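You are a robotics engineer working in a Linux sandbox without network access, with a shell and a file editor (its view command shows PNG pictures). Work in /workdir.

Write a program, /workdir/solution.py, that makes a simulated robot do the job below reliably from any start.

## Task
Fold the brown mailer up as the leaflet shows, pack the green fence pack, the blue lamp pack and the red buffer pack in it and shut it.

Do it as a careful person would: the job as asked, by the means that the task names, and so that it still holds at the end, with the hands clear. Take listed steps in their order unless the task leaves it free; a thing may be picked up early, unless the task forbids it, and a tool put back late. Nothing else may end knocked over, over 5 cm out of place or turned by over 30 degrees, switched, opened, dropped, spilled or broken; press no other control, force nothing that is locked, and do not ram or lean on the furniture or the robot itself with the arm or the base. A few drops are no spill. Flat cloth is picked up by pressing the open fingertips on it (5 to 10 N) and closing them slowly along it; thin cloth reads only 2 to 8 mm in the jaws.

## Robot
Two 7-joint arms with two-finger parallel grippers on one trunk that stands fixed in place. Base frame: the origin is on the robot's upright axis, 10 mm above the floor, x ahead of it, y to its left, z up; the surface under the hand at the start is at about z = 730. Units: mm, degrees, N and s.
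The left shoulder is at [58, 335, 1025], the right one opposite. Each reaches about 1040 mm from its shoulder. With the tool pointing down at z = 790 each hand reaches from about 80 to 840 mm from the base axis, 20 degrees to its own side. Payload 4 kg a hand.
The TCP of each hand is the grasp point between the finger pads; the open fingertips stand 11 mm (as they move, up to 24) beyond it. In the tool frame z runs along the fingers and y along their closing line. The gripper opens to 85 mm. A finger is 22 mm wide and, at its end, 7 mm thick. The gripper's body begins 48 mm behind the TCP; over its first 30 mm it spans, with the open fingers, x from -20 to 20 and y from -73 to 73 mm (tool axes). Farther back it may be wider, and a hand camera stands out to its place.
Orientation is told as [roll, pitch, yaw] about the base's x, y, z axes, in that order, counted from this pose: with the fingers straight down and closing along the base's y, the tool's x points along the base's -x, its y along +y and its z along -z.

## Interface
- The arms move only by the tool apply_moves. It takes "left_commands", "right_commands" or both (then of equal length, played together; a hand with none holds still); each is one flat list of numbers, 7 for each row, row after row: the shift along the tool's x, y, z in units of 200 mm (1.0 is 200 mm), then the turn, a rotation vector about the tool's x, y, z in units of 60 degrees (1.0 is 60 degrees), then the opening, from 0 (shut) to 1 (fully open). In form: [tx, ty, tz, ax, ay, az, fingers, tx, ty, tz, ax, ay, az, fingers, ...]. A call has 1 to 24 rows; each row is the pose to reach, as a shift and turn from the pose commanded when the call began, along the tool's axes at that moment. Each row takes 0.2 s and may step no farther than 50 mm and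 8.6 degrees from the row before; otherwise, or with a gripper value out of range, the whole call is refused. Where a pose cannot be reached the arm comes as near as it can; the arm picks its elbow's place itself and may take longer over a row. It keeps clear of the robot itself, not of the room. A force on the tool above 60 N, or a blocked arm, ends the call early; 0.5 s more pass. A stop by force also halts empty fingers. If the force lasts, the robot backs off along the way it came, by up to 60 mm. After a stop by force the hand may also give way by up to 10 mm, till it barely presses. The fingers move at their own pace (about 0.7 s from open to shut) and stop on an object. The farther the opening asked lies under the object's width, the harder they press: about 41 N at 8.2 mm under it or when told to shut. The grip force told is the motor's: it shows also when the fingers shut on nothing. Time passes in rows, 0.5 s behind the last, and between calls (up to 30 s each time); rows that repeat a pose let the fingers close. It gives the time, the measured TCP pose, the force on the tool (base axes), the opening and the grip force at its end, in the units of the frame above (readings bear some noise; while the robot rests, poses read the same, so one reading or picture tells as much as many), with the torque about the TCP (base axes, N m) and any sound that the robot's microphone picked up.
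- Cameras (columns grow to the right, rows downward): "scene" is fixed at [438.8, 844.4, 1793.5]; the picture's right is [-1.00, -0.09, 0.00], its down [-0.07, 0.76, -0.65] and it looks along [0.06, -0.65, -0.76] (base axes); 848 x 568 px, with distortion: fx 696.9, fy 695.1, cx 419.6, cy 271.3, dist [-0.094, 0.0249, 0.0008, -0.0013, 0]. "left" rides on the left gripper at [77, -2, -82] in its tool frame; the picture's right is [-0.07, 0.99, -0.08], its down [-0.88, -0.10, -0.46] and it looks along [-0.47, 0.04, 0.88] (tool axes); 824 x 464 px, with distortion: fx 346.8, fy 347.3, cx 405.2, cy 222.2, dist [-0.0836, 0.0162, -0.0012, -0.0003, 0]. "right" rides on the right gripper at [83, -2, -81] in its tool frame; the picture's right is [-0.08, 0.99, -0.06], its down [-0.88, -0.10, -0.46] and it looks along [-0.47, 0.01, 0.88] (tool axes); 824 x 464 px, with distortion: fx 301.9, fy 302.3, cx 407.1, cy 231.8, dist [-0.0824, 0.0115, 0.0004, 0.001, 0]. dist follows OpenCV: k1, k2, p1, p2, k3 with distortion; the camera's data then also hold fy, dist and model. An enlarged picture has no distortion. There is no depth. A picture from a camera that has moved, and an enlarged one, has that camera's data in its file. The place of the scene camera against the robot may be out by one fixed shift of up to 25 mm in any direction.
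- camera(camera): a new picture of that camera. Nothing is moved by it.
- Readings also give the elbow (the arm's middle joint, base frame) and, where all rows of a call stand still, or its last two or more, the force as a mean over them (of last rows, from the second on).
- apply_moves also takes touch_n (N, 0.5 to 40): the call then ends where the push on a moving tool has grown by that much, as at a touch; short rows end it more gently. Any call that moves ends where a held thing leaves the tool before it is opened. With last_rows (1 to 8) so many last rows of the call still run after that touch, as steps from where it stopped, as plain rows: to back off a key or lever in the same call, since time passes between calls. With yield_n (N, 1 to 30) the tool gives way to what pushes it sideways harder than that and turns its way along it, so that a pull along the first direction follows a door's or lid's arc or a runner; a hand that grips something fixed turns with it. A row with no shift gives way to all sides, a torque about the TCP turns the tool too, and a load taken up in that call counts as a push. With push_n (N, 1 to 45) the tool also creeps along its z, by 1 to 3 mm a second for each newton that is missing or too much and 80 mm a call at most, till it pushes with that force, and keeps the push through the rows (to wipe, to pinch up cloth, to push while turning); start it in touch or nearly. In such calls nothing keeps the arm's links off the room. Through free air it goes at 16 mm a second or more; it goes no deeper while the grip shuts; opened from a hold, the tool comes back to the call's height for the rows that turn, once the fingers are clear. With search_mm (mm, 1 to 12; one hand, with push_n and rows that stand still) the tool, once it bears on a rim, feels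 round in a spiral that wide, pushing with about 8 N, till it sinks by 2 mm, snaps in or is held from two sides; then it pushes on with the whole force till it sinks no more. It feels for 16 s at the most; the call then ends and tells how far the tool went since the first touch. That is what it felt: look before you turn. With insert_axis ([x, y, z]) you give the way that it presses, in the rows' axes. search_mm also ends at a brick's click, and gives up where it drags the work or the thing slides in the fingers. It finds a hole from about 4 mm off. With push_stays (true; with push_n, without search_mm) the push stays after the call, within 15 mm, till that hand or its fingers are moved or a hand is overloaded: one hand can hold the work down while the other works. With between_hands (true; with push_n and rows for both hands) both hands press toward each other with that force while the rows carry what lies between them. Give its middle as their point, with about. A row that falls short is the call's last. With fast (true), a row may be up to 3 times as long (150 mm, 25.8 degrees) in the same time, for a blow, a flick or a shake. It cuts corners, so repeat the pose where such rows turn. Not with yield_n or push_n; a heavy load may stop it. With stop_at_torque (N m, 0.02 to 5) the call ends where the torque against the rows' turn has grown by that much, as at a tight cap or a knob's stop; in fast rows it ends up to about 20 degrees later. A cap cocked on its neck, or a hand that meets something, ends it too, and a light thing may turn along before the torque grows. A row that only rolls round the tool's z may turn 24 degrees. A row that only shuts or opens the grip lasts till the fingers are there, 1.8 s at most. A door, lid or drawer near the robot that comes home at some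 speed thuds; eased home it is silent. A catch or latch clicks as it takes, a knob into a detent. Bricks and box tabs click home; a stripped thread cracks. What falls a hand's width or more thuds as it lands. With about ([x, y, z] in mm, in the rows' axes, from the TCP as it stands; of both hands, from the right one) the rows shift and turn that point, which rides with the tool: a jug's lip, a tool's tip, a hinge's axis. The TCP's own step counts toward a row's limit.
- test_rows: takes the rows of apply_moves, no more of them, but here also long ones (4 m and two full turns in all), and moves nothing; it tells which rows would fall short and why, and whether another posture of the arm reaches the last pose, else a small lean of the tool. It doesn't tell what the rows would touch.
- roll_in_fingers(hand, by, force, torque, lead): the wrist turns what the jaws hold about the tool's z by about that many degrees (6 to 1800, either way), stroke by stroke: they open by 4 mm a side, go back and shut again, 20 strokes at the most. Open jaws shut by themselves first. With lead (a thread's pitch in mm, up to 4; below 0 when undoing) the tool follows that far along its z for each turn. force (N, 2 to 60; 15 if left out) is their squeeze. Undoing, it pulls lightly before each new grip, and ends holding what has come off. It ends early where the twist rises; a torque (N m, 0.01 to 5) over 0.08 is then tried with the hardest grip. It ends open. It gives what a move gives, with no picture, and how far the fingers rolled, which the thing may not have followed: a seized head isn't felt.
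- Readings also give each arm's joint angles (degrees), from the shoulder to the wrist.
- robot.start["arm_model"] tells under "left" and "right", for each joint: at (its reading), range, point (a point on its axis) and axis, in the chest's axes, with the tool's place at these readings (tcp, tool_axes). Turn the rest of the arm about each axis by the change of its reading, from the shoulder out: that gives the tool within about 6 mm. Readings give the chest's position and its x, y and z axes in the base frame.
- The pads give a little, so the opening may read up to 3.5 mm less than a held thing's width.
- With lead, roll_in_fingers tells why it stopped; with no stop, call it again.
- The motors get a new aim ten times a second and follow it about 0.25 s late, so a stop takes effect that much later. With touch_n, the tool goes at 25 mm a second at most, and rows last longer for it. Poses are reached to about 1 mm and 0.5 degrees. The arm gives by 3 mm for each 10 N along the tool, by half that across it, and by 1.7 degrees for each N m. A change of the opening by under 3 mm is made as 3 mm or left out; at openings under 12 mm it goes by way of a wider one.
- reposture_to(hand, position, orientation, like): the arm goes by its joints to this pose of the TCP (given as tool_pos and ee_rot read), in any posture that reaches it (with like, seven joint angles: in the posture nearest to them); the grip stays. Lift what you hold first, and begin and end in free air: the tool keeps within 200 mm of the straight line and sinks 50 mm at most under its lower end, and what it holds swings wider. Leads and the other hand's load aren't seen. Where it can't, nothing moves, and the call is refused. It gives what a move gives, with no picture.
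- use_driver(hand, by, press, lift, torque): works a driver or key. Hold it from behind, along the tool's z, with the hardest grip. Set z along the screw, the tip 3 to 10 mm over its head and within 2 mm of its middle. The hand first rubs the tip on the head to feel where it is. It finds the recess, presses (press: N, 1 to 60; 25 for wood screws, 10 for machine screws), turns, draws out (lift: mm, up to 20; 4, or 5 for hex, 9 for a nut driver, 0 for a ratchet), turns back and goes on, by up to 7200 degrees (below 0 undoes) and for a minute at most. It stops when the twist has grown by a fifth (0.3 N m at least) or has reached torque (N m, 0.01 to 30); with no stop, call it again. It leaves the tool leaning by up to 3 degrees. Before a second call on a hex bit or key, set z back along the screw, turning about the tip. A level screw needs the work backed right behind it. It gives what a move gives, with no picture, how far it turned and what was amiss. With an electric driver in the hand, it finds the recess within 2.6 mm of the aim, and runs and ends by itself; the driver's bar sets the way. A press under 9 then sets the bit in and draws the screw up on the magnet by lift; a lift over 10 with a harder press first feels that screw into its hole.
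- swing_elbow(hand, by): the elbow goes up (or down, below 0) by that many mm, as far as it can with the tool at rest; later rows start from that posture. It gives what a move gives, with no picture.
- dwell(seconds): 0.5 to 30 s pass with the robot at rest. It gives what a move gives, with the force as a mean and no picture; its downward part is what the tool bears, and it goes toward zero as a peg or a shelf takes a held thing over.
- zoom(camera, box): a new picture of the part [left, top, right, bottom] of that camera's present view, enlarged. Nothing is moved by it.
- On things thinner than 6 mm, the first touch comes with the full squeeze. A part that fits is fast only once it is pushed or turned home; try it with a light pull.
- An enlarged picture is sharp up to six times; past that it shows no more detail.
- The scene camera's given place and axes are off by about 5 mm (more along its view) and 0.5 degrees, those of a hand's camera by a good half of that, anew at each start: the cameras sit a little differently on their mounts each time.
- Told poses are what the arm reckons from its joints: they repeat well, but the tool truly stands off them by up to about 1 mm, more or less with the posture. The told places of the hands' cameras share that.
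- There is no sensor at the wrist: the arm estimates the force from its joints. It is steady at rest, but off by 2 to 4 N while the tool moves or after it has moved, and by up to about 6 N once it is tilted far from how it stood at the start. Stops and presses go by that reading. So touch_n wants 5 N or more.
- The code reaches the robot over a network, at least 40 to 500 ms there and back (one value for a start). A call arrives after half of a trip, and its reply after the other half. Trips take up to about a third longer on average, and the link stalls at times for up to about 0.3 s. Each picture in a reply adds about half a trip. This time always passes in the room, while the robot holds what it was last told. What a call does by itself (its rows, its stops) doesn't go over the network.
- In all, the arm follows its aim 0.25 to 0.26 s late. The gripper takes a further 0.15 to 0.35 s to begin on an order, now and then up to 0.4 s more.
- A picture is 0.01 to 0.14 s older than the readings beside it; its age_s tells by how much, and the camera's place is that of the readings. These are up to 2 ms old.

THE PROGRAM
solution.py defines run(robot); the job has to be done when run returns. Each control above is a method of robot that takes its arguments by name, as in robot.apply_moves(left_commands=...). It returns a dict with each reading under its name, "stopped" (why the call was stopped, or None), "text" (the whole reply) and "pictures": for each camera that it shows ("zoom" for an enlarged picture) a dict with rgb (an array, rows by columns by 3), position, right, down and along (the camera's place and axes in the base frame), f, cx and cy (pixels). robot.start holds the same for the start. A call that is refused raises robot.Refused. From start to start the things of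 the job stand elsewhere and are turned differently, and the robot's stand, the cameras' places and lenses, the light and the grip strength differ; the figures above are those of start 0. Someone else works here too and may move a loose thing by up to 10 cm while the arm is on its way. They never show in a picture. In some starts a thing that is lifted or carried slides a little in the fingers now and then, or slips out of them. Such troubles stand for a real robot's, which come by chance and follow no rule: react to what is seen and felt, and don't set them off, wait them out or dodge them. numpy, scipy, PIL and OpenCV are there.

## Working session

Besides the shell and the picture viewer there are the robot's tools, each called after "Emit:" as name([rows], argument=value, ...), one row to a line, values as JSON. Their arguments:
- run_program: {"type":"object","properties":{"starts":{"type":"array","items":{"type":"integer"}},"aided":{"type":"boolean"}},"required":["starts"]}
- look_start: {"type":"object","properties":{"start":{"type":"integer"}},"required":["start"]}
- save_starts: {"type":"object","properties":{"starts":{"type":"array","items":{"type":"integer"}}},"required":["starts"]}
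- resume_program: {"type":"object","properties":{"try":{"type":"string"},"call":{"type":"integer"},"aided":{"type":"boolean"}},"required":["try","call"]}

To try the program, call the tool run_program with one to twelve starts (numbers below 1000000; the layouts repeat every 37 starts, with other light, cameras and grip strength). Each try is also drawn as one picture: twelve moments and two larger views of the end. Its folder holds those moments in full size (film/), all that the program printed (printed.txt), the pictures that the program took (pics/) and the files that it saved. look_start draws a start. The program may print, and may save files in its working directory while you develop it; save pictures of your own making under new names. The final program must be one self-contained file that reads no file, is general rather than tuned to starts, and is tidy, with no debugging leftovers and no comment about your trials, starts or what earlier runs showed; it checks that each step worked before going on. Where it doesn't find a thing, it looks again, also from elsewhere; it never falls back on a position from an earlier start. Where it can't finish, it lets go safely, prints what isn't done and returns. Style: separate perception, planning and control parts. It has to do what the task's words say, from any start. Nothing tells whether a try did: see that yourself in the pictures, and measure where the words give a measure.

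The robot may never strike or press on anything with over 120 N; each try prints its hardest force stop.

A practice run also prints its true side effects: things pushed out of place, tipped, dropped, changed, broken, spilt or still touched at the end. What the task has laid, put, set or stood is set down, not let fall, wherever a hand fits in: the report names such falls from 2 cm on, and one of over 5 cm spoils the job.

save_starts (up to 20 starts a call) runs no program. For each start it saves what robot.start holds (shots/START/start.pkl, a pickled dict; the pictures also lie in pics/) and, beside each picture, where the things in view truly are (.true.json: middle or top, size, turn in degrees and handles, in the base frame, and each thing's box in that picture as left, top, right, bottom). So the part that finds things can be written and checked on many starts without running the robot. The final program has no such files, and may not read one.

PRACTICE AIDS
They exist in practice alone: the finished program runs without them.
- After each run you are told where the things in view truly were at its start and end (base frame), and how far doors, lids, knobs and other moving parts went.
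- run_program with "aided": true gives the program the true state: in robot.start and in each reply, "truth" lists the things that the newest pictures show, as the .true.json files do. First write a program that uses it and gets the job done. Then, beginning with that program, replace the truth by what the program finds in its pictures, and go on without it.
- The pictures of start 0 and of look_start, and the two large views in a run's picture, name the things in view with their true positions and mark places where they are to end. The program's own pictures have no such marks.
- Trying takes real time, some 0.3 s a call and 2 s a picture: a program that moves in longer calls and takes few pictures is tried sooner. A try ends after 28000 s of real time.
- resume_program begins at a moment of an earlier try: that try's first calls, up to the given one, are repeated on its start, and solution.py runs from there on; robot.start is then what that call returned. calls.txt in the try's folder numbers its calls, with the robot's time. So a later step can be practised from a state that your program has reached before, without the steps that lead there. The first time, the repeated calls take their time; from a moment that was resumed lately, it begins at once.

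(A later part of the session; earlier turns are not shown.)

```bash
cd /workdir && cat src/20_planning.py
```

```text
# ======================================================================================
# Planning
# ======================================================================================

# One stretch of a plan.  paths: the poses that the hands go through together, by side.  pace: the
# longest step of a row.  wait: seconds to stay at the end.  holds: (side, least, most), the opening
# that a hand must then read.  touch: the force that ends it early.  anchors: whether the rest of the
# plan is shifted by as much as the hand ends off its last pose.  insists: whether the hand is urged
# on till it really is at the height of its last pose.
Move = namedtuple("Move", "paths pace wait holds touch anchors insists", defaults=(45, 0, None, None, False, False))

CREASE_SETS = 10      # seconds for which a fold is held, so that it springs back less
PACK_GRIP = 5         # height of the fingertips over the underside of a pack that they hold
TUCKED = 66           # a lid stays farther shut than this only with its tuck flap behind the front wall


def facing(camera, fingers=-Z):
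    """Tool axes with the fingers along one direction and the hand camera toward another."""
    z = unit(fingers)
    x = unit(camera - z * (camera @ z))
    return np.stack([x, np.cross(z, x), z], 1)


def inward(k, tilt):
    """A hand that points in from its own side, tilt off the vertical, with its jaws along v."""
    return rot(V, k * tilt) @ facing(-k * U)


def sweep(start, end, step):
    return np.linspace(start, end, int(np.ceil(abs(end - start) / step)) + 1)


class Site:
    """A frame fixed to the mailer, in which fingertip places are turned into poses."""

    def __init__(self, state, origin=None, axes=None):
        self.state, self.L, self.W, self.H = state, state["L"], state["W"], state["H"]
        self.origin = np.array([state["x"], state["y"], state["z"]]) if origin is None else origin
        self.axes = rot(Z, state["yaw"]) if axes is None else axes

    def changed(self, **values):
        return Site({**self.state, **values})

    def turned(self, turn, about, lift=0.0):
        return Site(self.state, self.world(about - turn @ about) + lift * Z, self.axes @ turn)

    def world(self, points):
        return self.origin + np.asarray(points, float) @ self.axes.T

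    def local(self, points):
        return (points - self.origin) @ self.axes

    def pose(self, tip, turn, gap=0.0, push=np.zeros(3)):
        axes = self.axes @ turn
        return Pose(self.world(tip) - axes[:, 2] * tip_length(gap), axes, gap, self.axes @ push)

    def square(self):
        """The same place with the axes of a mailer that squarely faces the robot."""
        return Site(self.state, self.origin, rot(Z, SQUARE))

    def beside(self, k, turn, gap=0.0, v=-40):
        """A place outside the standing lid's reach, where a hand is free to turn."""
        return self.pose(self.local(self.square().world([k * (self.L / 2 + 125), v, 215])), turn, gap)


def backed(pose, distance, gap=None):
    """The pose drawn back along its fingers, bearing on nothing."""
    return Pose(pose.p - distance * pose.R[:, 2], pose.R, pose.gap if gap is None else gap)


def raised(pose, height, gap=None):
    """The pose lifted, bearing on nothing."""
    return Pose(pose.p + height * Z, pose.R, pose.gap if gap is None else gap)


def lookout(state, k, number=0):
    """A pose from which a hand sees the mailer (0 to 3), the table beside it (4 to 6) or a side wall (7, 8).

    Each step begins and ends at number 0.
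    """
    camera, turn = [([k * 260, 10, 370], inward(k, 60)),
                    ([k * 230, -90, 400], rot(U, 15) @ inward(k, 50)),
                    ([k * 150, 130, 330], rot(U, 5) @ facing(V)),
                    ([k * 130, 40, 290], inward(k, 35)),
                    ([k * 370, -20, 380], inward(k, 28)),
                    ([k * 300, 50, 430], inward(k, 35)),
                    ([k * 460, -40, 400], inward(k, 35)),
                    ([k * 160, -35, 300], inward(k, 20)),
                    ([k * 50, -35, 300], inward(k, 20))][number]
    square = Site(state).square()
    return Pose(square.world(camera) - square.axes @ turn @ CAMERA, square.axes @ turn, OPEN)


def lid_side(state):
    """The side of the robot toward which the lid lies."""
    return 1 if cos(state["yaw"]) < 0 else -1


def press(k, pose):
    """Come down on a spot and bear on it with the pose's push."""
    return [Move({k: [raised(pose, 12)]}), Move({k: [raised(pose, 0), pose]}, pace=4)]


def let_up(k, pose):
    return [Move({k: [raised(pose, 0), raised(pose, 4)]}, pace=4), Move({k: [raised(pose, 25)]})]


def pinch(k, pose, gap, least, most, anchors=False):
    """Bring the open jaws down astride an upright piece of card and shut them on it."""
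    return [Move({k: [backed(pose, 0, gap)]}, pace=20),
            Move({k: [raised(pose, 0)]}, holds=(k, least, most), anchors=anchors)]


def let_go(k, pose, gap, distance):
    return [Move({k: [raised(pose, 0)]}, pace=4), Move({k: [raised(pose, 0, gap)]}),
            Move({k: [backed(pose, distance, gap)]}, pace=25)]


def flap_hold(m, k):
    """Both fingertips on a flat side wall, with the hand leaning out of the lid's way."""
    askew = m.state["yaw"] - SQUARE
    tip = [k * (m.L / 2 + m.H - 10 + 40 * abs(sin(askew))), 0, CARD + 11 * sin(50)]
    return m.pose(tip, rot(Z, -askew) @ inward(k, 50), OPEN, -25 * Z)


def front_grip(m, k, u=0.0):
    angle, radius = m.state["front"], m.H - 38
    return m.pose([u, -m.W / 2 - radius * cos(angle), 1.5 + radius * sin(angle)], rot(U, 90 - angle) @ inward(k, 0))


def take_front(m, k, u=0.0):
    grip = front_grip(m, k, u)
    return [Move({k: [m.beside(k, inward(k, 20), 40, -90), backed(grip, 70, 40)]})] + pinch(k, grip, 40, 1.5, 5)


def leave_front(m, k, u=0.0):
    return let_go(k, front_grip(m, k, u), 40, 70) + [Move({k: [m.beside(k, inward(k, 20), 40, -90)]})]


def wall_grip(m, k):
    """The jaws astride a finished side wall, holding the tray down."""
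    return m.pose([k * (m.L / 2 - 3.5), -25, m.H - 32], rot(U, 22) @ facing(-V), 0, -15 * Z)


def take_wall(m, k):
    grip = wall_grip(m, k)
    return ([Move({k: [m.beside(k, rot(U, 22) @ facing(-V), 30), backed(grip, 70, 30)]})]
            + pinch(k, grip, 30, 6, 14) + [Move({k: [grip]}, pace=4)])


def leave_wall(m, k):
    return let_go(k, wall_grip(m, k), 30, 70) + [Move({k: [m.beside(k, rot(U, 22) @ facing(-V), 30)]})]


def bear_on_wall(m, k):
    """Hold the tray down from outside by a side wall's top, out of the lid's way; and the way to let go."""
    tilt = rot(V, k * 50)
    hold = m.pose(np.array([k * (m.L / 2 - 2), 10, m.H + CARD]) + tilt @ U * k * 15, tilt @ facing(-V), 30, -25 * Z)
    aside = m.beside(k, tilt @ facing(-V), 30)
    return [Move({k: [aside, backed(raised(hold, 12), 40)]})] + press(k, hold), let_up(k, hold) + [Move({k: [aside]})]


def lift_front_edge(m, k, attempt):
    """Bear on the front wall's cut edge with the back of the shut fingers and carry it up by friction."""
    u, down = [(30, 3), (55, 0), (10, 4), (45, 2)][attempt % 4]
    start = m.state["front"] if m.state["front"] > 4 else 0

    def at(angle, out=0, z=0, push=(0, 0, 0)):
        radius = m.H + out
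        return m.pose([k * u, -m.W / 2 - 6.5 - radius * cos(angle), radius * sin(angle) + z - min(start, 2)],
                      inward(k, 0), 0, rot(U, -angle) @ push)

    plan = [Move({k: [at(start, 14, 25)]})]
    if not start:
        plan = [Move({k: [at(0, -18, 12)]}), Move({k: [at(0, -18, CARD, -15 * Z)]}, pace=2, touch=6, anchors=True),
                Move({k: [at(0, -18, 8), at(0, 6, 8)]}, pace=8)]
    meet = [at(start, out, push=-down * Z) for out in (5, 3, 1)] + [at(start, push=17 * V - down * Z)]
    angles = [start + more for more in (0, 2, 5, 9, 14)] + list(sweep(start + 20, 90, 7))
    up = [at(angle, push=(0, 17, 7 * min(1, (angle - start) / 19))) for angle in angles]
    return plan + [Move({k: meet}, pace=3, anchors=True), Move({k: up}, wait=3),
                   Move({k: [at(83), at(76, 2), at(72, 6), at(72, 20)]}, pace=8), Move({k: [at(40, 30)]})]


def plan_front(m, k, attempt):
    """Raise the front wall and push it far past upright, so that it springs back to about upright."""
    def at(angle, out=0):
        radius, drop = np.interp(angle, [60, 90], [m.H, m.H - 12]), np.interp(angle, [60, 90], [12, 0])
        clear = np.interp(angle, [90, 120], [14, 7]) + out
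        return m.pose([k * 58, -m.W / 2 - radius * cos(angle) - clear, 2.5 + radius * sin(angle) - drop], inward(k, 0))

    hold = m.pose([-k * 16, m.W / 2 - 20, 5.5], rot(U, -13) @ facing(V), OPEN, -38 * Z)
    aside = {-k: [m.beside(-k, facing(V), OPEN, 40)], k: [m.beside(k, inward(k, 20), 0, -70)]}
    return ([Move(aside), Move({-k: [raised(hold, 100)], k: [raised(at(35, 12), 60)]})] + press(-k, hold)
            + (lift_front_edge(m, k, attempt) if m.state["front"] < 42 else [])
            + [Move({k: [at(35, 12)] + [at(angle) for angle in sweep(35, 146, 10)]}, wait=CREASE_SETS),
               Move({k: [at(angle) for angle in sweep(135, 70, 13)] + [raised(at(70, 10), 60)]})]
            + let_up(-k, hold) + [Move({-k: [raised(hold, 110)]}), Move(aside)])


def plan_raise_back(m, k, swivel, attempt):
    """Tilt the blank by its front wall, lay a wing of the lid on the other hand and let that hand lift it."""
    def under_wing(angle, out=0):
        # The fingers lie flat and reach far in, since a wing that is lifted by its edge folds instead of the wall.
        radius, turn = m.H + 0.6 * m.W, rot(Z, -k * np.interp(angle, [25, 72], [swivel, min(swivel, -10)]))
        edge = [k * (m.L / 2 - WING_INSET + m.H - WING_SHORT), m.W / 2 + radius * cos(angle), radius * sin(angle) - 11]
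        return m.pose(edge + turn @ [k * (out - 46), 13 * sin(angle), 0], turn @ inward(k, 75))

    tilted = m.turned(rot(V, -k * (17 + attempt)), -k * U * (m.L / 2 + 2 * m.H))
    held, grip = (-k, 1.5, 5), front_grip(m, -k)
    hold = m.pose([0, 5, CARD + 1], rot(U, 7) @ inward(-k, 0), 14, -25 * Z)
    above = backed(hold, m.H + 25)
    return (take_front(m, -k)
            + [Move({-k: [front_grip(tilted, -k)]}, pace=10, holds=held),
               Move({k: [raised(under_wing(21, 65), 90), under_wing(21, 50)]}, holds=held),
               Move({k: [under_wing(21)]}, pace=15, holds=held), Move({-k: [grip]}, pace=10)]
            + let_go(-k, grip, 40, 60) + [Move({-k: [above]})] + press(-k, hold)
            + [Move({k: [under_wing(angle) for angle in sweep(25, 95, 7)]}, wait=CREASE_SETS),
               Move({k: [under_wing(angle) for angle in sweep(88, 33, 9)] + [under_wing(33, 65), raised(under_wing(33, 100), 120)]})]
            + let_up(-k, hold) + [Move({-k: [above, m.beside(-k, inward(-k, 20), 40)]})])


def behind_lid(m, k, angle, radius=None, u=None, tilt=50, lean=None):
    """The shut fingers behind the back wall's plane; by default just inside the tuck flap's side edge."""
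    radius = m.H + m.W + 11 - 0.2 * angle if radius is None else radius
    u = m.L / 2 - 35 - 0.1 * angle if u is None else u
    lean = np.interp(angle, [15, 60], [22, 0]) if lean is None else lean
    tip = [k * u, m.W / 2 - 1.5 + radius * cos(angle) + 12 * sin(angle), max(13, 1.5 + radius * sin(angle) - 12 * cos(angle))]
    return m.pose(tip, rot(U, lean) @ rot(V, k * tilt) @ facing(V))


def plan_overfold_back(m, k):
    """Lift the lid past upright, slide down behind the back wall and push that far over."""
    hold, start, low = flap_hold(m, -k), min(m.state["back"] - 18, 50), m.H - 7
    approach = [m.beside(k, rot(V, k * 50) @ facing(V), 0, 120), raised(behind_lid(m, k, start, u=m.L / 2 + 50), 70),
                behind_lid(m, k, start, u=m.L / 2 + 10)]
    way = ([behind_lid(m, k, angle) for angle in sweep(start, 100, 10)]
           + [behind_lid(m, k, 103, low + 120, 50, 45, -15), behind_lid(m, k, 106, low + 70, 40, 30, -15),
              behind_lid(m, k, 110, low, 20, 15, -12)])
    over = [behind_lid(m, k, angle, low, 20, 15, -5) for angle in (120, 130, 139, 147)]
    back = over[-2::-1] + way[:-5:-1] + [behind_lid(m, k, angle) for angle in (90, 80, 70)]
    return (press(-k, hold) + [Move({k: approach + way + over}, wait=CREASE_SETS),
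                               Move({k: back + [behind_lid(m, k, 70, u=m.L / 2 + 125)]})]
            + let_up(-k, hold))


def plan_slide(m, k, goal):
    """Slide the mailer over the table by its front wall."""
    return (take_front(m, k)
            + [Move({k: [raised(front_grip(Site(state), k), 2) for state in slide_states(m.state, goal.state)]},
                    pace=10, holds=(k, 1.5, 5))]
            + leave_front(goal, k))


def slide_states(state, goal):
    """The places on the way, on which the shift leads and the turn follows."""
    return [{**state, **{key: state[key] + part * (goal[key] - state[key]) for key, part in
                         (("x", min(1, 2 * share)), ("y", min(1, 3 * share)), ("yaw", share))}}
            for share in np.linspace(0, 1, 13)]


def room_around(state, things):
    """How far the nearest of these points lies from the floor panel and the low parts of the side walls."""
    u, v = ((things - [state["x"], state["y"]]) @ rot(Z, state["yaw"])[:2, :2]).T
    left, right = (2 * state["H"] + 8 if state[f"{side} outer"] < 25 else 50 for side in HAND.values())
    beyond = np.maximum(u - right, -u - left) - state["L"] / 2
    return np.maximum(beyond, np.abs(v) - state["W"] / 2 - 5).min(initial=100)


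def footprint(state):
    """The convex outline of the mailer as seen from above."""
    return cv2.convexHull(np.concatenate([outline[:, :2] for outline, _ in posed_panels(state).values()]).astype(np.float32))


def handier_place(state, table, things):
    """A place square before the robot, within the known table, to which the way is free; None if it gains little."""
    def awkward(one):
        return 3 * abs(one["yaw"] - SQUARE) + max(abs(one["x"] - 495) - 15, 0) + 0.6 * max(abs(one["y"]) - 30, 0)

    def cost(one):
        return awkward(one) + 0.1 * np.hypot(one["x"] - state["x"], one["y"] - state["y"])

    def free(one):
        floor = posed_panels(one)["floor"][0][:, :2].tolist()
        return room_around(one, things) >= needed and all(cv2.pointPolygonTest(table, at, True) > -15 for at in floor)

    needed = min(10, room_around(state, things) - 2)
    places = [{**state, "x": state["x"] + x, "y": state["y"] + y, "yaw": yaw} for x in range(-80, 121, 20)
              for y in range(-120, 121, 20) for yaw in sweep(SQUARE, state["yaw"], 8)]
    places = sorted((place for place in places if awkward(place) < awkward(state) - 20), key=cost)
    return next((place for place in places if all(map(free, slide_states(state, place)[:0:-1]))), None)


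def plan_ears(m, k):
    """Start each ear of a side with the shut fingers, then drive the open jaws between both as a wedge."""
    hold, turn, z = flap_hold(m, -k), inward(k, 58), 18
    roots = {s: s * (m.W / 2 + 25 / np.tan(np.radians(m.state[wall]))) for wall, s in WALLS.items()}
< truncated lines 297-326 >
...ngle, -m.W / 2 + 28, inward(k, 58), out)

    return (take_front(m, -k, u)
            + [Move({-k: [front_grip(tilted, -k, u)]}, pace=8, holds=held), Move({k: [raised(at(15, 55), 50), at(15, 50)]}, holds=held),
               Move({k: [at(14)]}, pace=20, holds=held), Move({-k: [front_grip(m.changed(front=89), -k, u)]}, pace=8),
               Move({k: [at(angle) for angle in sweep(20, 85, 8)]}, wait=4),
               Move({k: [at(angle) for angle in sweep(75, 35, 13)] + [at(35, 70)]})]
            + leave_front(m.changed(front=83), -k, u))


def to_ears(m, k, grip):
    return [raised(m.beside(k, facing(-V), 24), 20), backed(grip, 150, 24), backed(grip, m.H, 24)]


def plan_straighten(m, k, wall):
    """Take an end wall that has sagged outward by one of its ears, and stand it up again."""
    s = WALLS[wall]

    def at(angle, push=0):
        site = m.turned(rot(U, s * (angle - 90)), s * V * m.W / 2 + Z * CARD / 2)
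        return site.pose([k * (m.L / 2 - EAR_INSET), s * 22 + 4, 20], rot(U, 14 * (s > 0)) @ facing(-V), 0, -push * Z)

    start = m.state[wall]
    return ([Move({k: to_ears(m, k, at(start))})] + pinch(k, at(start), 24, 1.5, 5)
            + [Move({k: [at(angle, 4) for angle in sweep(start, 92, 4)]}, wait=6), Move({k: [at(88), at(85), at(83)]})]
            + let_go(k, at(82), 24, m.H) + [Move({k: to_ears(m, k, at(82))[1::-1]})])


def hold_by_ears(m, k):
    """Pinch the ends of both ears of a side and draw them down, which stands both walls up; and the way to let go."""
    length = m.W / 2 - EAR_SHORT
    # A wall that is drawn past upright catches the top of the side wall.
    drop = 1.05 * length * cos(min(max(m.state["front"] + 1, m.state["back"]) + 0.5, 90))
    z = max(8, m.H - 72) + drop
    ends = [s * (m.W / 2 - (length - (z + 8) * cos(m.state[wall])) / sin(m.state[wall])) for wall, s in WALLS.items()]
    grip = m.pose([k * (m.L / 2 - EAR_INSET), np.mean(ends) + 1, z], rot(U, 6) @ facing(-V))
    return ([Move({k: to_ears(m, k, grip)})] + pinch(k, grip, 18, 1.5, 5, anchors=True)
            + [Move({k: [raised(grip, -drop)]}, pace=3, insists=True)],
            let_go(k, raised(grip, -drop), 18, m.H) + [Move({k: to_ears(m, k, grip)[1::-1]})])


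def plan_lock_side(m, k):
    """Stand a side wall up, roll its inner half over the ears and squeeze it till its tabs are in the floor."""
    side, turn, v, edge = HAND[k], rot(U, 5) @ facing(-V), -10, m.L / 2 - 4

    def roll(angle, site=m):
        axes = rot(V, k * np.interp(angle, [0, 60], [15, 0]))
        finger = np.array([k * (edge - 47 * sin(angle) + 7 * cos(angle)), v, m.H + 47 * cos(angle) + 5 * sin(angle)])
        return site.pose(finger + axes @ U * k * 31.5, axes @ turn, 56)

    def lift(angle, out=0):
        return under_side(m, k, angle, v, rot(V, k * np.interp(angle, [40, 90], [50, 15])) @ turn, out)

    start = m.state[f"{side} outer"] - 15
    if m.state[f"{side} top"] + m.state[f"{side} inner"] < 45:
        stand, rolled = [lift(start, 50)] + [lift(angle) for angle in sweep(start, 90, 10)], 0
    else:
        stand = [roll(110, m.turned(rot(V, k * (90 - angle)), k * U * m.L / 2)) for angle in sweep(start + 5, 90, 8)]
        stand, rolled = [backed(stand[0], 50)] + stand, 110

    take, leave = (take_wall(m, -k), leave_wall(m, -k)) if m.state[f"{HAND[-k]} outer"] > 80 else hold_by_ears(m, -k)
    # The hard squeeze brings the tabs over their slots; under the light one the palm presses them home.
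    leant = rot(U, 32) @ facing(-V)
    squeeze = [m.pose([k * (m.L / 2 + 1 - max(gap, 10) / 2), 15, m.H - 43], leant, gap) for gap in [40, 30, 20] + [0] * 7 + [10] * 4]
    squeeze += [raised(squeeze[-1], -11 * share)._replace(push=-30 * share * Z) for share in np.linspace(0.1, 1, 8)]
    return (take + [Move({k: [raised(m.beside(k, rot(V, k * 40) @ turn), 20)] + stand}, wait=3)]
            + [Move({k: [roll(angle) for angle in sweep(rolled, 135, 15)]}, wait=6),
               Move({k: squeeze[:-8]}), Move({k: squeeze[-8:]}, wait=2)]
            + let_go(k, squeeze[-1], 22, 72) + [Move({k: [m.beside(k, turn)]})] + leave)


def pack_slope(k, pack):
    """The level direction along a pack toward which a hand's camera is to stand, and how steeply the pack rises that way."""
    along = rot(Z, pack.yaw) @ U
    sense = np.sign(along @ [0.5, k, 0])
    return sense * along, (sense * pack.pitch + 90) % 180 - 90


def over_pack(k, pack, height, gap):
    """A hand at some height over its grip on a pack, with the jaws across it."""
    along, slope = pack_slope(k, pack)
    axes = rot(np.cross(along, Z), np.clip(slope, 0, 45)) @ facing(along)
    tip = np.array(pack[:3]) + (height + PACK_GRIP - pack.height / 2) * Z
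    return Pose(tip - axes[:, 2] * tip_length(gap), axes, gap)


def lies_in_tray(m, pack):
    """Whether a pack is inside the walls and low enough for the lid."""
    u, v, z = m.local(np.array(pack[:3]))
    return abs(u) < m.L / 2 and abs(v) < m.W / 2 and z + np.abs(pack_axes(pack)[2]) @ pack[5:] / 2 < m.H - 4


def plan_pack(m, k, pack, below):
    """Take a pack by its long sides and set it down in the middle of the tray, on those below it."""
    gap, wide, held = pack.width - 4, pack.width + 12, (k, pack.width - 8, pack.width + 4)
    slope, (start, _, level) = pack_slope(k, pack)[1], m.local(np.array(pack[:3]))
    high, rest = m.H + 32 + abs(slope) / 3, CARD + below * PACK_HEIGHT + PACK_GRIP

    def tray(u, z, opening=gap, lean=0):
        return m.pose([k * u, 0, z], rot(U, lean) @ inward(k, np.clip(-slope, 0, 35)), opening)

    # The hand leans away from the open lid, so that its knuckles pass the wing.
    way = [tray(u, high, lean=15) for u in ([m.L / 2 + 85, 0] if k * start > m.L / 2 else [0])]
    down = [tray(0, z) for z in (*sweep(high - 5, rest + 14, 5), *sweep(rest + 12, CARD - 4, 2))]
    return [Move({k: [over_pack(k, pack, 30, wide)]}, pace=25),
            Move({k: [over_pack(k, pack, 0, wide)]}, pace=5, touch=8),
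            Move({k: [over_pack(k, pack, 0, gap)]}, holds=held),
            Move({k: [over_pack(k, pack, 25, gap)]}, pace=8, holds=held),
            Move({k: [over_pack(k, pack, high - level, gap), *way, tray(0, high)]}, pace=25, holds=held),
            Move({k: down}, touch=6, anchors=True), Move({k: [raised(down[-1], 0, pack.width + 6)]}),
            Move({k: [raised(down[-1], 20, pack.width + 6)]}, pace=8),
            Move({k: [raised(down[-1], m.H, 20), tray(0, high, 20, 15), tray(m.L / 2 + 100, high + 30, 20, 15)]}, pace=25)]


def lid_site(m):
    """The mailer's frame leant over so that the open lid stands upright in it."""
    back = m.turned(rot(U, m.state["back"] - 90), V * m.W / 2)
    return back.turned(rot(U, m.state["lid"]), V * m.W / 2 + Z * m.H)


def plan_tuck(m, k):
    """Take the tuck flap from the side and roll it over; it is left springy, so that it holds the lid shut.

    A lid that hangs half shut is first stood up again by it.
    """
    crease = np.array([k * (m.L / 2 - 38), m.W / 2, m.H + m.W - LID_SHORT + 1.5])

    def at(lid, tuck):
        along = rot(U, tuck) @ Z
        return lid_site(m.changed(lid=lid)).pose(crease + along * (m.H - 35), facing(-along, -k * U - 0.35 * along))

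    lid, tuck = m.state["lid"], m.state["tuck"]
    upright, (take, leave) = (-8, bear_on_wall(m, -k)) if lid > 15 else (lid, (take_wall(m, -k), leave_wall(m, -k)))
    aside = raised(m.beside(k, facing(V, -k * U - 0.5 * Z), 50, 30), 60)
    roll = [at(angle, tuck) for angle in sweep(lid, upright, 5)] + [at(upright, angle) for angle in sweep(tuck, 105, 7)]
    return (take + [Move({k: [aside, backed(at(lid, tuck), 100, 50)]})] + pinch(k, at(lid, tuck), 50, 1.5, 5)
            + [Move({k: roll}, wait=5), Move({k: [at(upright, angle) for angle in sweep(105, 60, 7.5)]})]
            + let_go(k, at(upright, 60), 40, 100) + [Move({k: [aside]})] + leave)


def plan_wing(m, k):
    """Roll a wing in with one finger and squeeze it against the lid, with the other finger behind that."""
    lid, turn, radius, z = lid_site(m), inward(k, 80), m.H - 22, m.H + 0.53 * m.W
    crease, face = m.L / 2 - WING_INSET, m.W / 2 + 1.5

    def at(angle, out=0, behind=0):
        gap = np.interp(angle, [90, 135], [radius + 17, 0.71 * radius + 8])
        finger = face - radius * sin(angle) + 7 * cos(angle) + behind
        return lid.pose([k * (crease + radius * cos(angle) + 5 * sin(angle) + out), finger + gap / 2 + 3.5, z], turn, gap)

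    start = np.clip(m.state[f"{HAND[k]} wing"] - 10, 0, 80)
    behind, gap = 22 * max(0, 1 - start / 45), radius * sin(23) + 3.1
    squeeze = lid.pose([k * (crease - radius * cos(23)), face + 1.5 - gap / 2, z], turn, gap)
    return (take_wall(m, -k)
            + [Move({k: [at(start, 70, behind), at(start, 0, behind)] + [at(angle) for angle in sweep(start, 135, 15)]}),
               Move({k: [squeeze] * 3}, wait=CREASE_SETS),
               Move({k: [at(angle) for angle in (135, 135, 120, 105, 90)] + [at(90, 110)]})]
            + leave_wall(m, -k))


def plan_shut(m, k):
    """With the jaws astride lid and tuck flap, bend the flap in, lead it behind the front wall and press the lid down."""
    hinge, deep = np.array([0, m.W / 2 + 1, m.H + 1.5]), m.W - LID_SHORT

    def astride(lid, tuck, lean, slack=0):
        up, back, jaws = rot(U, lid) @ Z, rot(U, lid) @ V, rot(U, lean) @ V
        front = hinge + deep * up + rot(U, lid + tuck) @ [0, 1.5, 25]
        gap = (1.5 + (hinge - front) @ back) / (jaws @ back) + slack
        return m.pose(front + jaws * gap / 2, rot(U, lean) @ inward(k, 0), gap), (front + jaws * gap - hinge) @ up

    flap = m.H - TUCK_SHORT
    bent = 104 + np.degrees(np.arcsin(flap / deep / 2))
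    entry = next(lid for lid in range(30, 90) if deep * cos(lid) + flap * cos(lid + bent) < 0)
    stages = [(2, 85, 0, 10), (15, 95, 0, 8), (30, 106, 5, 2), (entry - 12, bent, 10), (entry + 3, bent, 12), (75, 106, 15)]
    reach = astride(*stages[-1])[1]

    def on_lid(lid, force=0):
        return m.pose(hinge + rot(U, lid) @ [0, 1.5, reach] - V * 40, inward(k, 0), 80, -force * Z)

    lid = m.state["back"] + m.state["lid"] - 90
    if lid < TUCKED:
        first = astride(lid, m.state["tuck"], 0, 14)[0]
        over = m.pose([k * (m.L / 2 + 90), 40, m.H + m.W + 85], inward(k, 20), first.gap)
        tuck_in = ([Move({k: [over, raised(first, 65), raised(first, 15)]})]
                   + [Move({k: [astride(*stage)[0]]}, pace=8) for stage in stages])
    else:
        tuck_in = [Move({k: [raised(on_lid(TUCKED), 30)]})]
    take, leave = bear_on_wall(m, -k)
    return (take + tuck_in
            + [Move({k: [on_lid(77)] * 3}, pace=6),
               Move({k: [on_lid(81), on_lid(85), on_lid(90), on_lid(90, 12)]}, pace=5, wait=CREASE_SETS),
               Move({k: [raised(on_lid(90), 50), m.beside(k, inward(k, 30), 80)]})]
            + leave)


class ArmModel:
    """One arm's kinematics: which posture suits a path, and how far the arm gives under a push."""

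    def __init__(self, start, k):
        model, chest = start["arm_model"][HAND[k]], np.array(start["chest axes"]).T
        self.k, self.zero, self.limits = k, np.array(model["at"], float), np.array(model["range"], float)
        self.points = np.array(model["point"]) @ chest.T + start["chest position"]
        self.axes = np.array([unit(axis) for axis in model["axis"]]) @ chest.T
        self.tool = Pose(chest @ model["tcp"] + start["chest position"], chest @ np.array(model["tool_axes"]).T, 0)

    def forward(self, joints):
        """The tool's pose and each joint's point and axis."""
        turn, shift, points, axes = np.eye(3), np.zeros(3), [], []
        for point, axis, change in zip(self.points, self.axes, joints - self.zero):
            points.append(turn @ point + shift)
            axes.append(turn @ axis)
            turn = turn @ rot(axis, change)
            shift = points[-1] - turn @ point
        return Pose(turn @ self.tool.p + shift, turn @ self.tool.R, 0), np.array(points), np.array(axes)

    def solve(self, joints, pose, rounds, free=np.ones(7)):
        """The joints that reach the pose by the least motion, what is left to go (mm) and the elbow's place."""
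        for _ in range(rounds):
            tool, points, axes = self.forward(joints)
            error = np.r_[(pose.p - tool.p) / 1000, np.radians(turn_of(pose.R @ tool.R.T))]
            slopes = np.c_[np.cross(axes, tool.p - points) / 1000, axes].T * free
            step = np.degrees(slopes.T @ np.linalg.solve(slopes @ slopes.T + 1e-4 * np.eye(6), error))
            joints = joints + step * min(1, 20 / (np.abs(step).max() + 1e-9))
        return joints, 1000 * np.linalg.norm(error[:3]), points[3]

    def margin(self, joints, rows):
        """The least room, in about degrees, that joints and elbow keep while the arm follows the rows."""
        least = 25.0
        for pose in rows:
            joints, miss, elbow = self.solve(joints, pose, 3)
            least = min(least, *(joints - self.limits[:, 0]), *(self.limits[:, 1] - joints), 26 - 10 * miss,
                        (-self.k * elbow[1] - 80) / 5, (elbow[2] - 950) / 8)
        return least

    def give(self, joints, push):
        """How far past a thing the hand must be sent to bear on it with this push."""
        tool, points, axes = self.forward(joints)
        fingers = tool.R[:, 2]
        levers = np.cross(axes, tool.p + 20 * fingers - points)
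        return (1.17e-6 * levers.T @ levers + 0.155 * np.eye(3) + 0.145 * np.outer(fingers, fingers)) @ push

    def best_posture(self, poses):
        """The joints to start these poses with, and their margin."""
        rows, options = fill_rows({0: poses[0]}, {0: poses}, 60, 15)[0], []
        for swing in (-50, -30, -70, -10, -90):
            seed = np.array([0.6 * swing, 50, swing, 85, 0, 70, 86], float)
            joints = self.solve(seed, poses[0], 20, free=np.arange(7) != 2)[0]
            options.append((joints, self.margin(joints, rows)))
            if options[-1][1] >= 20:
                break
        return max(options, key=lambda option: option[1])


def fill_rows(current, paths, pace, turn):
    """Evenly spaced poses, equally many for each hand, from the current poses through the paths."""
    rows = {k: [] for k in paths}
    for index in range(max(map(len, paths.values()))):
        goal = {k: path[min(index, len(path) - 1)] for k, path in paths.items()}
        turns = {k: turn_of(current[k].R.T @ goal[k].R) for k in paths}
        count = max(1, *(int(np.ceil(max(np.linalg.norm(goal[k].p - current[k].p) / pace, np.linalg.norm(turns[k]) / turn)))
                         for k in paths))
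        for k in paths:
            rows[k] += [Pose(current[k].p + share * (goal[k].p - current[k].p), current[k].R @ rot(turns[k], share), goal[k].gap)
                        for share in np.arange(1, count + 1) / count]
        current = goal
    return rows


def poses_of(plan, k):
    return [pose for move in plan for pose in move.paths.get(k, [])]
```

```bash
cd /workdir && sed -n 290,330p src/20_planning.py; cat src/30_control.py src/40_job.py
```

```text
    return next((place for place in places if all(map(free, slide_states(state, place)[:0:-1]))), None)


def plan_ears(m, k):
    """Start each ear of a side with the shut fingers, then drive the open jaws between both as a wedge."""
    hold, turn, z = flap_hold(m, -k), inward(k, 58), 18
    roots = {s: s * (m.W / 2 + 25 / np.tan(np.radians(m.state[wall]))) for wall, s in WALLS.items()}
    crease, outside = m.L / 2 - EAR_INSET, m.L / 2 + m.W / 2 + 12
    plan = press(-k, hold)
    for wall, s in WALLS.items():
        if m.state[f"{HAND[k]} {wall} ear"] < 45:
            tips = [[k * (crease + 40 * cos(angle) + 12 * sin(angle)), roots[s] + s * (12 * cos(angle) - 40 * sin(angle)), z]
                    for angle in sweep(-12, 118, 13)]
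            tips = [[k * outside, tips[0][1], z]] + tips + [[k * outside, tips[-1][1], z]]
            plan += [Move({k: [m.pose(tips[0], turn)]}), Move({k: [m.pose(tip, turn) for tip in tips]}, pace=20)]
    middle, half = (roots[1] + roots[-1]) / 2, (roots[1] - roots[-1]) / 2
    radius = m.W / 2 - EAR_SHORT - 11
    gap = 2 * (half - 14.2 - radius * sin(152))
    wedge = [m.pose([k * u, middle, z], turn, width) for u, width in
             ((outside, gap + 12), (crease + 8, gap + 12), (crease - 5, gap), (crease + radius * cos(152), gap))]
    return (plan + [Move({k: wedge[:1] * 3}), Move({k: wedge[1:]}, pace=8, wait=CREASE_SETS),
                    Move({k: [wedge[0]._replace(gap=gap)]}, pace=15)] + let_up(-k, hold))


def under_side(m, k, angle, v, turn, out=0):
    radius = 2 * m.H - 14
    return m.pose([k * (m.L / 2 + radius * cos(angle) + 9 * sin(angle) + out), v, 1.5 + radius * sin(angle) - 9 * cos(angle)], turn)


def plan_raise_side(m, k):
    """Tilt the mailer by its front wall, so that the other hand gets under a side wall and lifts it."""
    u, held = -k * 35, (-k, 1.5, 5)
    far_flap_flat = m.state[f"{HAND[-k]} outer"] < 10
    tilted = m.turned(rot(V, -k * 8), -k * U * m.L / 2, 12 if far_flap_flat else 6)

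    def at(angle, out=0):
        return under_side(m, k, angle, -m.W / 2 + 28, inward(k, 58), out)

    return (take_front(m, -k, u)
            + [Move({-k: [front_grip(tilted, -k, u)]}, pace=8, holds=held), Move({k: [raised(at(15, 55), 50), at(15, 50)]}, holds=held),
               Move({k: [at(14)]}, pace=20, holds=held), Move({-k: [front_grip(m.changed(front=89), -k, u)]}, pace=8),

# ======================================================================================
# Control
# ======================================================================================

UPRIGHT = np.diag([-1.0, 1.0, -1.0])   # tool axes at zero roll, pitch and yaw
LET_GO = "held thing left"             # also told when bare fingertips merely lift off a surface


class Trouble(Exception):
    """A step cannot go on as planned."""


class Arms:
    """Plays plans on the robot and keeps track of what each hand was last told."""

    def __init__(self, robot):
        self.robot, self.reply, self.heard = robot, robot.start, ""
        self.models = {k: ArmModel(robot.start, k) for k in SIDES}
        self.aims = {k: self.pose(k) for k in SIDES}
        self.casts = {}

    def reading(self, k, name):
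        return np.array(self.reply[f"{HAND[k]}_{name}"], float)

    def pose(self, k):
        axes = Rotation.from_euler("xyz", self.reading(k, "ee_rot"), degrees=True).as_matrix() @ UPRIGHT
        return Pose(self.reading(k, "tool_pos"), axes, float(np.clip(self.reading(k, "width"), 0, OPEN)))

    def call(self, control, **arguments):
        try:
            self.reply = getattr(self.robot, control)(**arguments)
        except self.robot.Refused as refusal:
            raise Trouble(f"the robot refused: {refusal}") from None
        self.heard += str(self.reply.get("heard") or "")

    def view(self, k):
        picture = self.robot.camera(camera=HAND[k])["pictures"][HAND[k]]
        if k not in self.casts:
            self.casts[k] = colour_cast(picture["rgb"])
        return View(HAND[k], picture, self.casts[k], self.pose(k))

    def send(self, rows, **options):
        """One call of rows; gives why it was stopped, if it was."""
        for k, poses in rows.items():
            aim = self.aims[k]
            options[f"{HAND[k]}_commands"] = [float(number) for pose in poses for number in (
                *(pose.p - aim.p) @ aim.R / 200, *turn_of(aim.R.T @ pose.R) / 60, np.clip(pose.gap / OPEN, 0, 1))]
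        self.call("apply_moves", **options)
        self.aims.update({k: poses[-1] for k, poses in rows.items()})
        wanted, stopped = dict(self.aims), self.reply["stopped"]
        short = [k for k in rows if f"{HAND[k]} hand out of reach" in self.reply["text"]]
        for k in SIDES if stopped else short:
            self.aims[k] = self.pose(k)._replace(gap=wanted[k].gap)
        for k in short:
            if np.linalg.norm(wanted[k].p - self.aims[k].p) > 25 or np.abs(wanted[k].R - self.aims[k].R).max() > 0.15:
                raise Trouble(f"the {HAND[k]} hand fell short")
        if stopped and len(rows) == 1 and (LET_GO in stopped or "touch_n" in options):
            # A stop leaves both arms slack where they are, so the idle one has to take up its hold again.
            for k in set(SIDES) - set(rows):
                if np.linalg.norm(wanted[k].p - self.aims[k].p) > 2:
                    self.follow({k: [wanted[k]]})
        return stopped

    def follow(self, paths, pace=45, touch=None):
        """Move through the poses; gives whether a touch ended that early."""
        rows, first = fill_rows(self.aims, paths, pace, 8), 0
        for _ in range(40):
            part = {k: poses[first:first + 24] for k, poses in rows.items()}
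            if not all(part.values()):
                return False
            stopped = self.send(part, **({"touch_n": touch} if touch else {}))
            if not stopped:
                first += 24
            elif LET_GO in stopped:
                first += int(re.search(r"row (\d+)|$", stopped).group(1) or 1) - 1
            elif touch:
                return True
            else:
                raise Trouble(stopped)
        raise Trouble("the arms keep stopping")

    def play(self, plan):
        shifts, self.heard = {k: np.zeros(3) for k in SIDES}, ""
        for move in plan:
            joints = {k: self.reading(k, "joint angles") for k in SIDES}
            paths = {k: [pose._replace(p=pose.p + shifts[k] + self.models[k].give(joints[k], pose.push)) for pose in path]
                     for k, path in move.paths.items()}
            touched = self.follow(paths, move.pace, move.touch)
            if move.anchors:
                shifts.update({k: self.pose(k).p - path[-1].p for k, path in move.paths.items()})
            elif touched:
                raise Trouble("something is in the way")
            for k in paths if move.insists else ():
                self.insist(k, paths[k][-1])
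            if move.holds and not self.holds(*move.holds):
                raise Trouble(f"the {HAND[move.holds[0]]} hand does not hold what it should")
            if move.wait:
                self.call("dwell", seconds=move.wait)

    def insist(self, k, pose):
        """Urge a hand down bit by bit till it is as low as the pose, then take the strain off."""
        for _ in range(14):
            if self.pose(k).p[2] > pose.p[2] + 1:
                self.follow({k: [raised(self.aims[k], -1.2)]})
        self.follow({k: [pose]})

    def holds(self, k, least, most):
        return least <= self.reading(k, "width") <= most and self.reading(k, "grip_force") > 5

    def take_posture(self, k, pose, joints):
        orientation = Rotation.from_matrix(pose.R @ UPRIGHT).as_euler("xyz", degrees=True)
        self.call("reposture_to", hand=HAND[k], position=pose.p.tolist(), orientation=orientation.tolist(), like=joints.tolist())
        self.aims[k] = pose._replace(gap=self.aims[k].gap)

    def prepare(self, plans):
        """Pick the first plan that both arms can follow with ease, else the easiest, and pose the arms for it."""
        options = []
        for plan in plans:
            postures = {k: self.models[k].best_posture([self.aims[k]] + poses_of(plan, k) + [self.aims[k]]) for k in SIDES}
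            options.append((min(margin for _, margin in postures.values()), plan, postures))
            if options[-1][0] >= 8:
                break
        _, plan, postures = max(options, key=lambda option: option[0])
        for k, (joints, _) in postures.items():
            if np.abs(joints - self.reading(k, "joint angles")).max() > 6:
                self.take_posture(k, self.aims[k], joints)
        return plan

    def go_to(self, poses):
        """Move through free air: straight if the arms can, else by their joints."""
        try:
            self.follow({k: [pose] for k, pose in poses.items()})
        except Trouble:
            for k, pose in poses.items():
                self.take_posture(k, pose, self.models[k].best_posture([pose])[0])
            self.follow({k: [pose] for k, pose in poses.items()})

    def withdraw(self):
        """Set down what is carried, loosen the grips and draw the hands back along their fingers."""
        for k in SIDES:
            with suppress(Trouble):
                if self.holds(k, 30, OPEN):
                    self.follow({k: [raised(self.aims[k], -120)]}, pace=5, touch=6)
                loose = raised(self.pose(k), 0, self.pose(k).gap + 12 * self.holds(k, 1, OPEN))
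                self.follow({k: [loose] * 4 + [backed(loose, 70), raised(backed(loose, 70), 30)]}, pace=15)

# ======================================================================================
# The job
# ======================================================================================

TRIES = 4


class Job:
    """Goes through the leaflet's steps; after each one it looks at the mailer, and repeats what did not work."""

    def __init__(self, robot):
        self.arms = Arms(robot)
        self.state = flat_mailer(x=480, y=0, z=738, yaw=SQUARE, L=212, W=129, H=73)
        self.table = None        # where the blank lay at first, and so where there is sure to be table
        self.packed = []

    def steps(self):
        """Each step's name, what it does at an attempt, and the test that it is done."""
        def folded(least, *keys):
            return lambda: all(self.state[key] >= least for key in keys)

        yield "find the mailer", self.survey, lambda: self.table is not None
        yield "fold the front wall up", self.fold_front, folded(74, "front")
        yield "lift the back wall", self.raise_back, folded(22, "back")
        yield "fold the back wall up", self.fold_back, folded(74, "back")
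        yield "square the mailer up", self.square_up, None
        for k, side in HAND.items():
            yield f"fold the {side} ears in", partial(self.fold_ears, k), folded(70, *ear_keys(k))
        for k, side in HAND.items():
            yield f"lift the {side} wall", partial(self.raise_side, k), folded(28, f"{side} outer")
        yield "square the mailer up", self.square_up, None
        for k, side in HAND.items():
            yield f"lock the {side} wall", partial(self.lock_side, k), partial(self.is_locked, k)
        for colour in PACK_COLOURS:
            yield f"put the {colour} pack in", partial(self.put_in, colour), lambda c=colour: c in self.packed
        yield "fold the tuck flap", self.fold_tuck, folded(45, "tuck")
        for k, side in HAND.items():
            yield f"fold the {side} wing", partial(self.fold_wing, k), folded(84, f"{side} wing")
        yield "shut the lid", self.shut, folded(80, "lid")

    def look_from(self, number, hands=SIDES):
        self.arms.go_to({k: lookout(self.state, k, number) for k in hands})
        return [self.arms.view(k) for k in hands]

    def observe(self, *outcomes):
        """Bring the mailer's state up to date, looking again from elsewhere while the pictures do not bear it out."""
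        for numbers in ([0], [1, 0], [5, 0]):
            views = [view for number in numbers for view in self.look_from(number)]
            self.state = track(self.state, outcomes, views)
            if support(self.state, views) > 0.7:
                return views
        raise Trouble("the mailer does not look as it should")

    def carry_out(self, plan):
        """Play a plan; gives whether it ran to its end."""
        try:
            self.arms.play(plan)
        except Trouble as trouble:
            print(f"  interrupted: {trouble}")
            self.arms.withdraw()
            return False
        return True

    def perform(self, plans, *outcomes):
        self.carry_out(self.arms.prepare(plans))
        self.observe(*outcomes)

    def survey(self, attempt):
        for k in SIDES:
            pose = lookout(self.state, k)
            self.arms.take_posture(k, pose, self.arms.models[k].best_posture([pose])[0])
        found = find_blank(self.state, self.look_from([0, 1, 5, 6][attempt]))
        if found:
            self.state = found
            views = [view for number in (1, 2, 3, 0) for view in self.look_from(number)]
            self.state = measure_blank(found, views)
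            if support(self.state, views) > 0.7:
                self.table = footprint(self.state)

    def fold_front(self, attempt):
        k = -lid_side(self.state)
        self.perform([plan_front(Site(self.state), hand, attempt) for hand in (k, -k)], {"front": 82})

    def raise_back(self, attempt):
        k = lid_side(self.state)
        plans = [plan_raise_back(Site(self.state), hand, swivel, attempt)
                 for swivel in (0, -15, 12, -30, 22, 32) for hand in (k, -k)]
        self.perform(plans, {"back": 45, "lid": 1, "left wing": 1, "right wing": 1})

    def fold_back(self, attempt):
        k = lid_side(self.state)
        self.perform([plan_overfold_back(Site(self.state), hand) for hand in (k, -k)], {"back": 81, "lid": 3})

    def square_up(self, attempt):
        if handier_place(self.state, self.table, np.zeros((0, 2))):
            things = np.concatenate([clutter(view, self.state) for view in self.look_from(4)])
            self.observe()
            goal, k = handier_place(self.state, self.table, things), -lid_side(self.state)
            if goal:
                self.perform([plan_slide(Site(self.state), hand, Site(goal)) for hand in (k, -k)],
                             {key: goal[key] for key in PLACE})

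    def fold_ears(self, k, attempt):
        self.perform([plan_ears(Site(self.state), k)], dict.fromkeys(ear_keys(k), 88))

    def raise_side(self, k, attempt):
        self.perform([plan_raise_side(Site(self.state), k)], {f"{HAND[k]} outer": 42})

    def lock_side(self, k, attempt):
        for wall in WALLS:
            if self.state[wall] < 78:
                self.perform([plan_straighten(Site(self.state), -k, wall)], {wall: 82})
        locked, sprung = dict.fromkeys(side_keys(k), 90), dict(zip(side_keys(k), (50, 40, 60)))
        self.perform([plan_lock_side(Site(self.state), k)], {"front": 89, "back": 88, **locked}, sprung)
        if self.is_locked(k):
            self.state.update(locked)

    def is_locked(self, k):
        """A side wall whose tabs are not in the floor springs half way back."""
        return self.state[f"{HAND[k]} outer"] > 82

    def locate(self, colour):
        """A pack on the table, and the hand on whose side it lies."""
        for number in (4, 5, 6, 1, 2):
            pack = find_pack(self.look_from(number), colour, self.state, 0.75)
            if pack:
                return (1 if pack.y < self.state["y"] else -1), pack
        raise Trouble(f"the {colour} pack is nowhere to be seen")

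    def approach(self, k, colour, pack, height):
        """Bring a hand over a pack and follow it if it has been moved meanwhile."""
        for _ in range(3):
            self.arms.follow({k: [over_pack(k, pack, height, OPEN)]})
            close = find_pack([self.arms.view(k)], colour, self.state, 0.45)
            if not close:
                break
            if np.hypot(close.x - pack.x, close.y - pack.y) < 10 and abs(sin(close.yaw - pack.yaw)) < 0.15:
                return close if close.width > pack.width - 4 else pack
            pack = close
        raise Trouble(f"the {colour} pack is no longer where it was")

    def put_in(self, colour, attempt):
        k, pack = self.locate(colour)
        below = len(self.packed)
        self.arms.prepare([plan_pack(Site(self.state), k, pack, below)])
        pack = self.approach(k, colour, pack, 115 + 30 * attempt)
        for _ in range(TRIES):
            if self.carry_out(plan_pack(Site(self.state), k, pack, below)):
                break
            pack = self.stranded(k, colour, pack)
            if not pack:
                break
        if in_tray(colour, self.state, self.look_from(8, [k]), below):
            self.packed.append(colour)
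        self.observe()

    def stranded(self, k, colour, pack):
        """A pack that has fallen against or onto a side wall; None if it lies well in the tray or on the table."""
        self.observe()
        pack = find_fallen_pack(self.look_from(7, [k]) + self.look_from(8, [k]), colour, pack[5:], self.state)
        if pack and pack.z > self.state["z"] + 20 and not lies_in_tray(Site(self.state), pack):
            self.arms.follow({k: [over_pack(k, pack, 90, OPEN)]})
            return pack
        return None

    def fold_tuck(self, attempt):
        self.perform([plan_tuck(Site(self.state), k) for k in SIDES], {"lid": 0, "tuck": 60})

    def fold_wing(self, k, attempt):
        self.perform([plan_wing(Site(self.state), k)], {f"{HAND[k]} wing": 92})

    def shut(self, attempt):
        if 15 < self.state["lid"] < TUCKED:
            self.fold_tuck(attempt)
        self.perform([plan_shut(Site(self.state), k) for k in SIDES], {"lid": 90, "tuck": 90}, {"lid": 55, "tuck": 55})


def run(robot):
    job = Job(robot)
    steps = list(job.steps())
    for number, (name, act, done) in enumerate(steps):
        print(name)
        for attempt in range(TRIES):
            try:
                act(attempt)
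            except Trouble as trouble:
                print(f"  interrupted: {trouble}")
            if done is None or done():
                break
        else:
            print("Not done: " + ", ".join(step[0] for step in steps[number:]))
            return
    print("The mailer is folded, packed and shut.")
```

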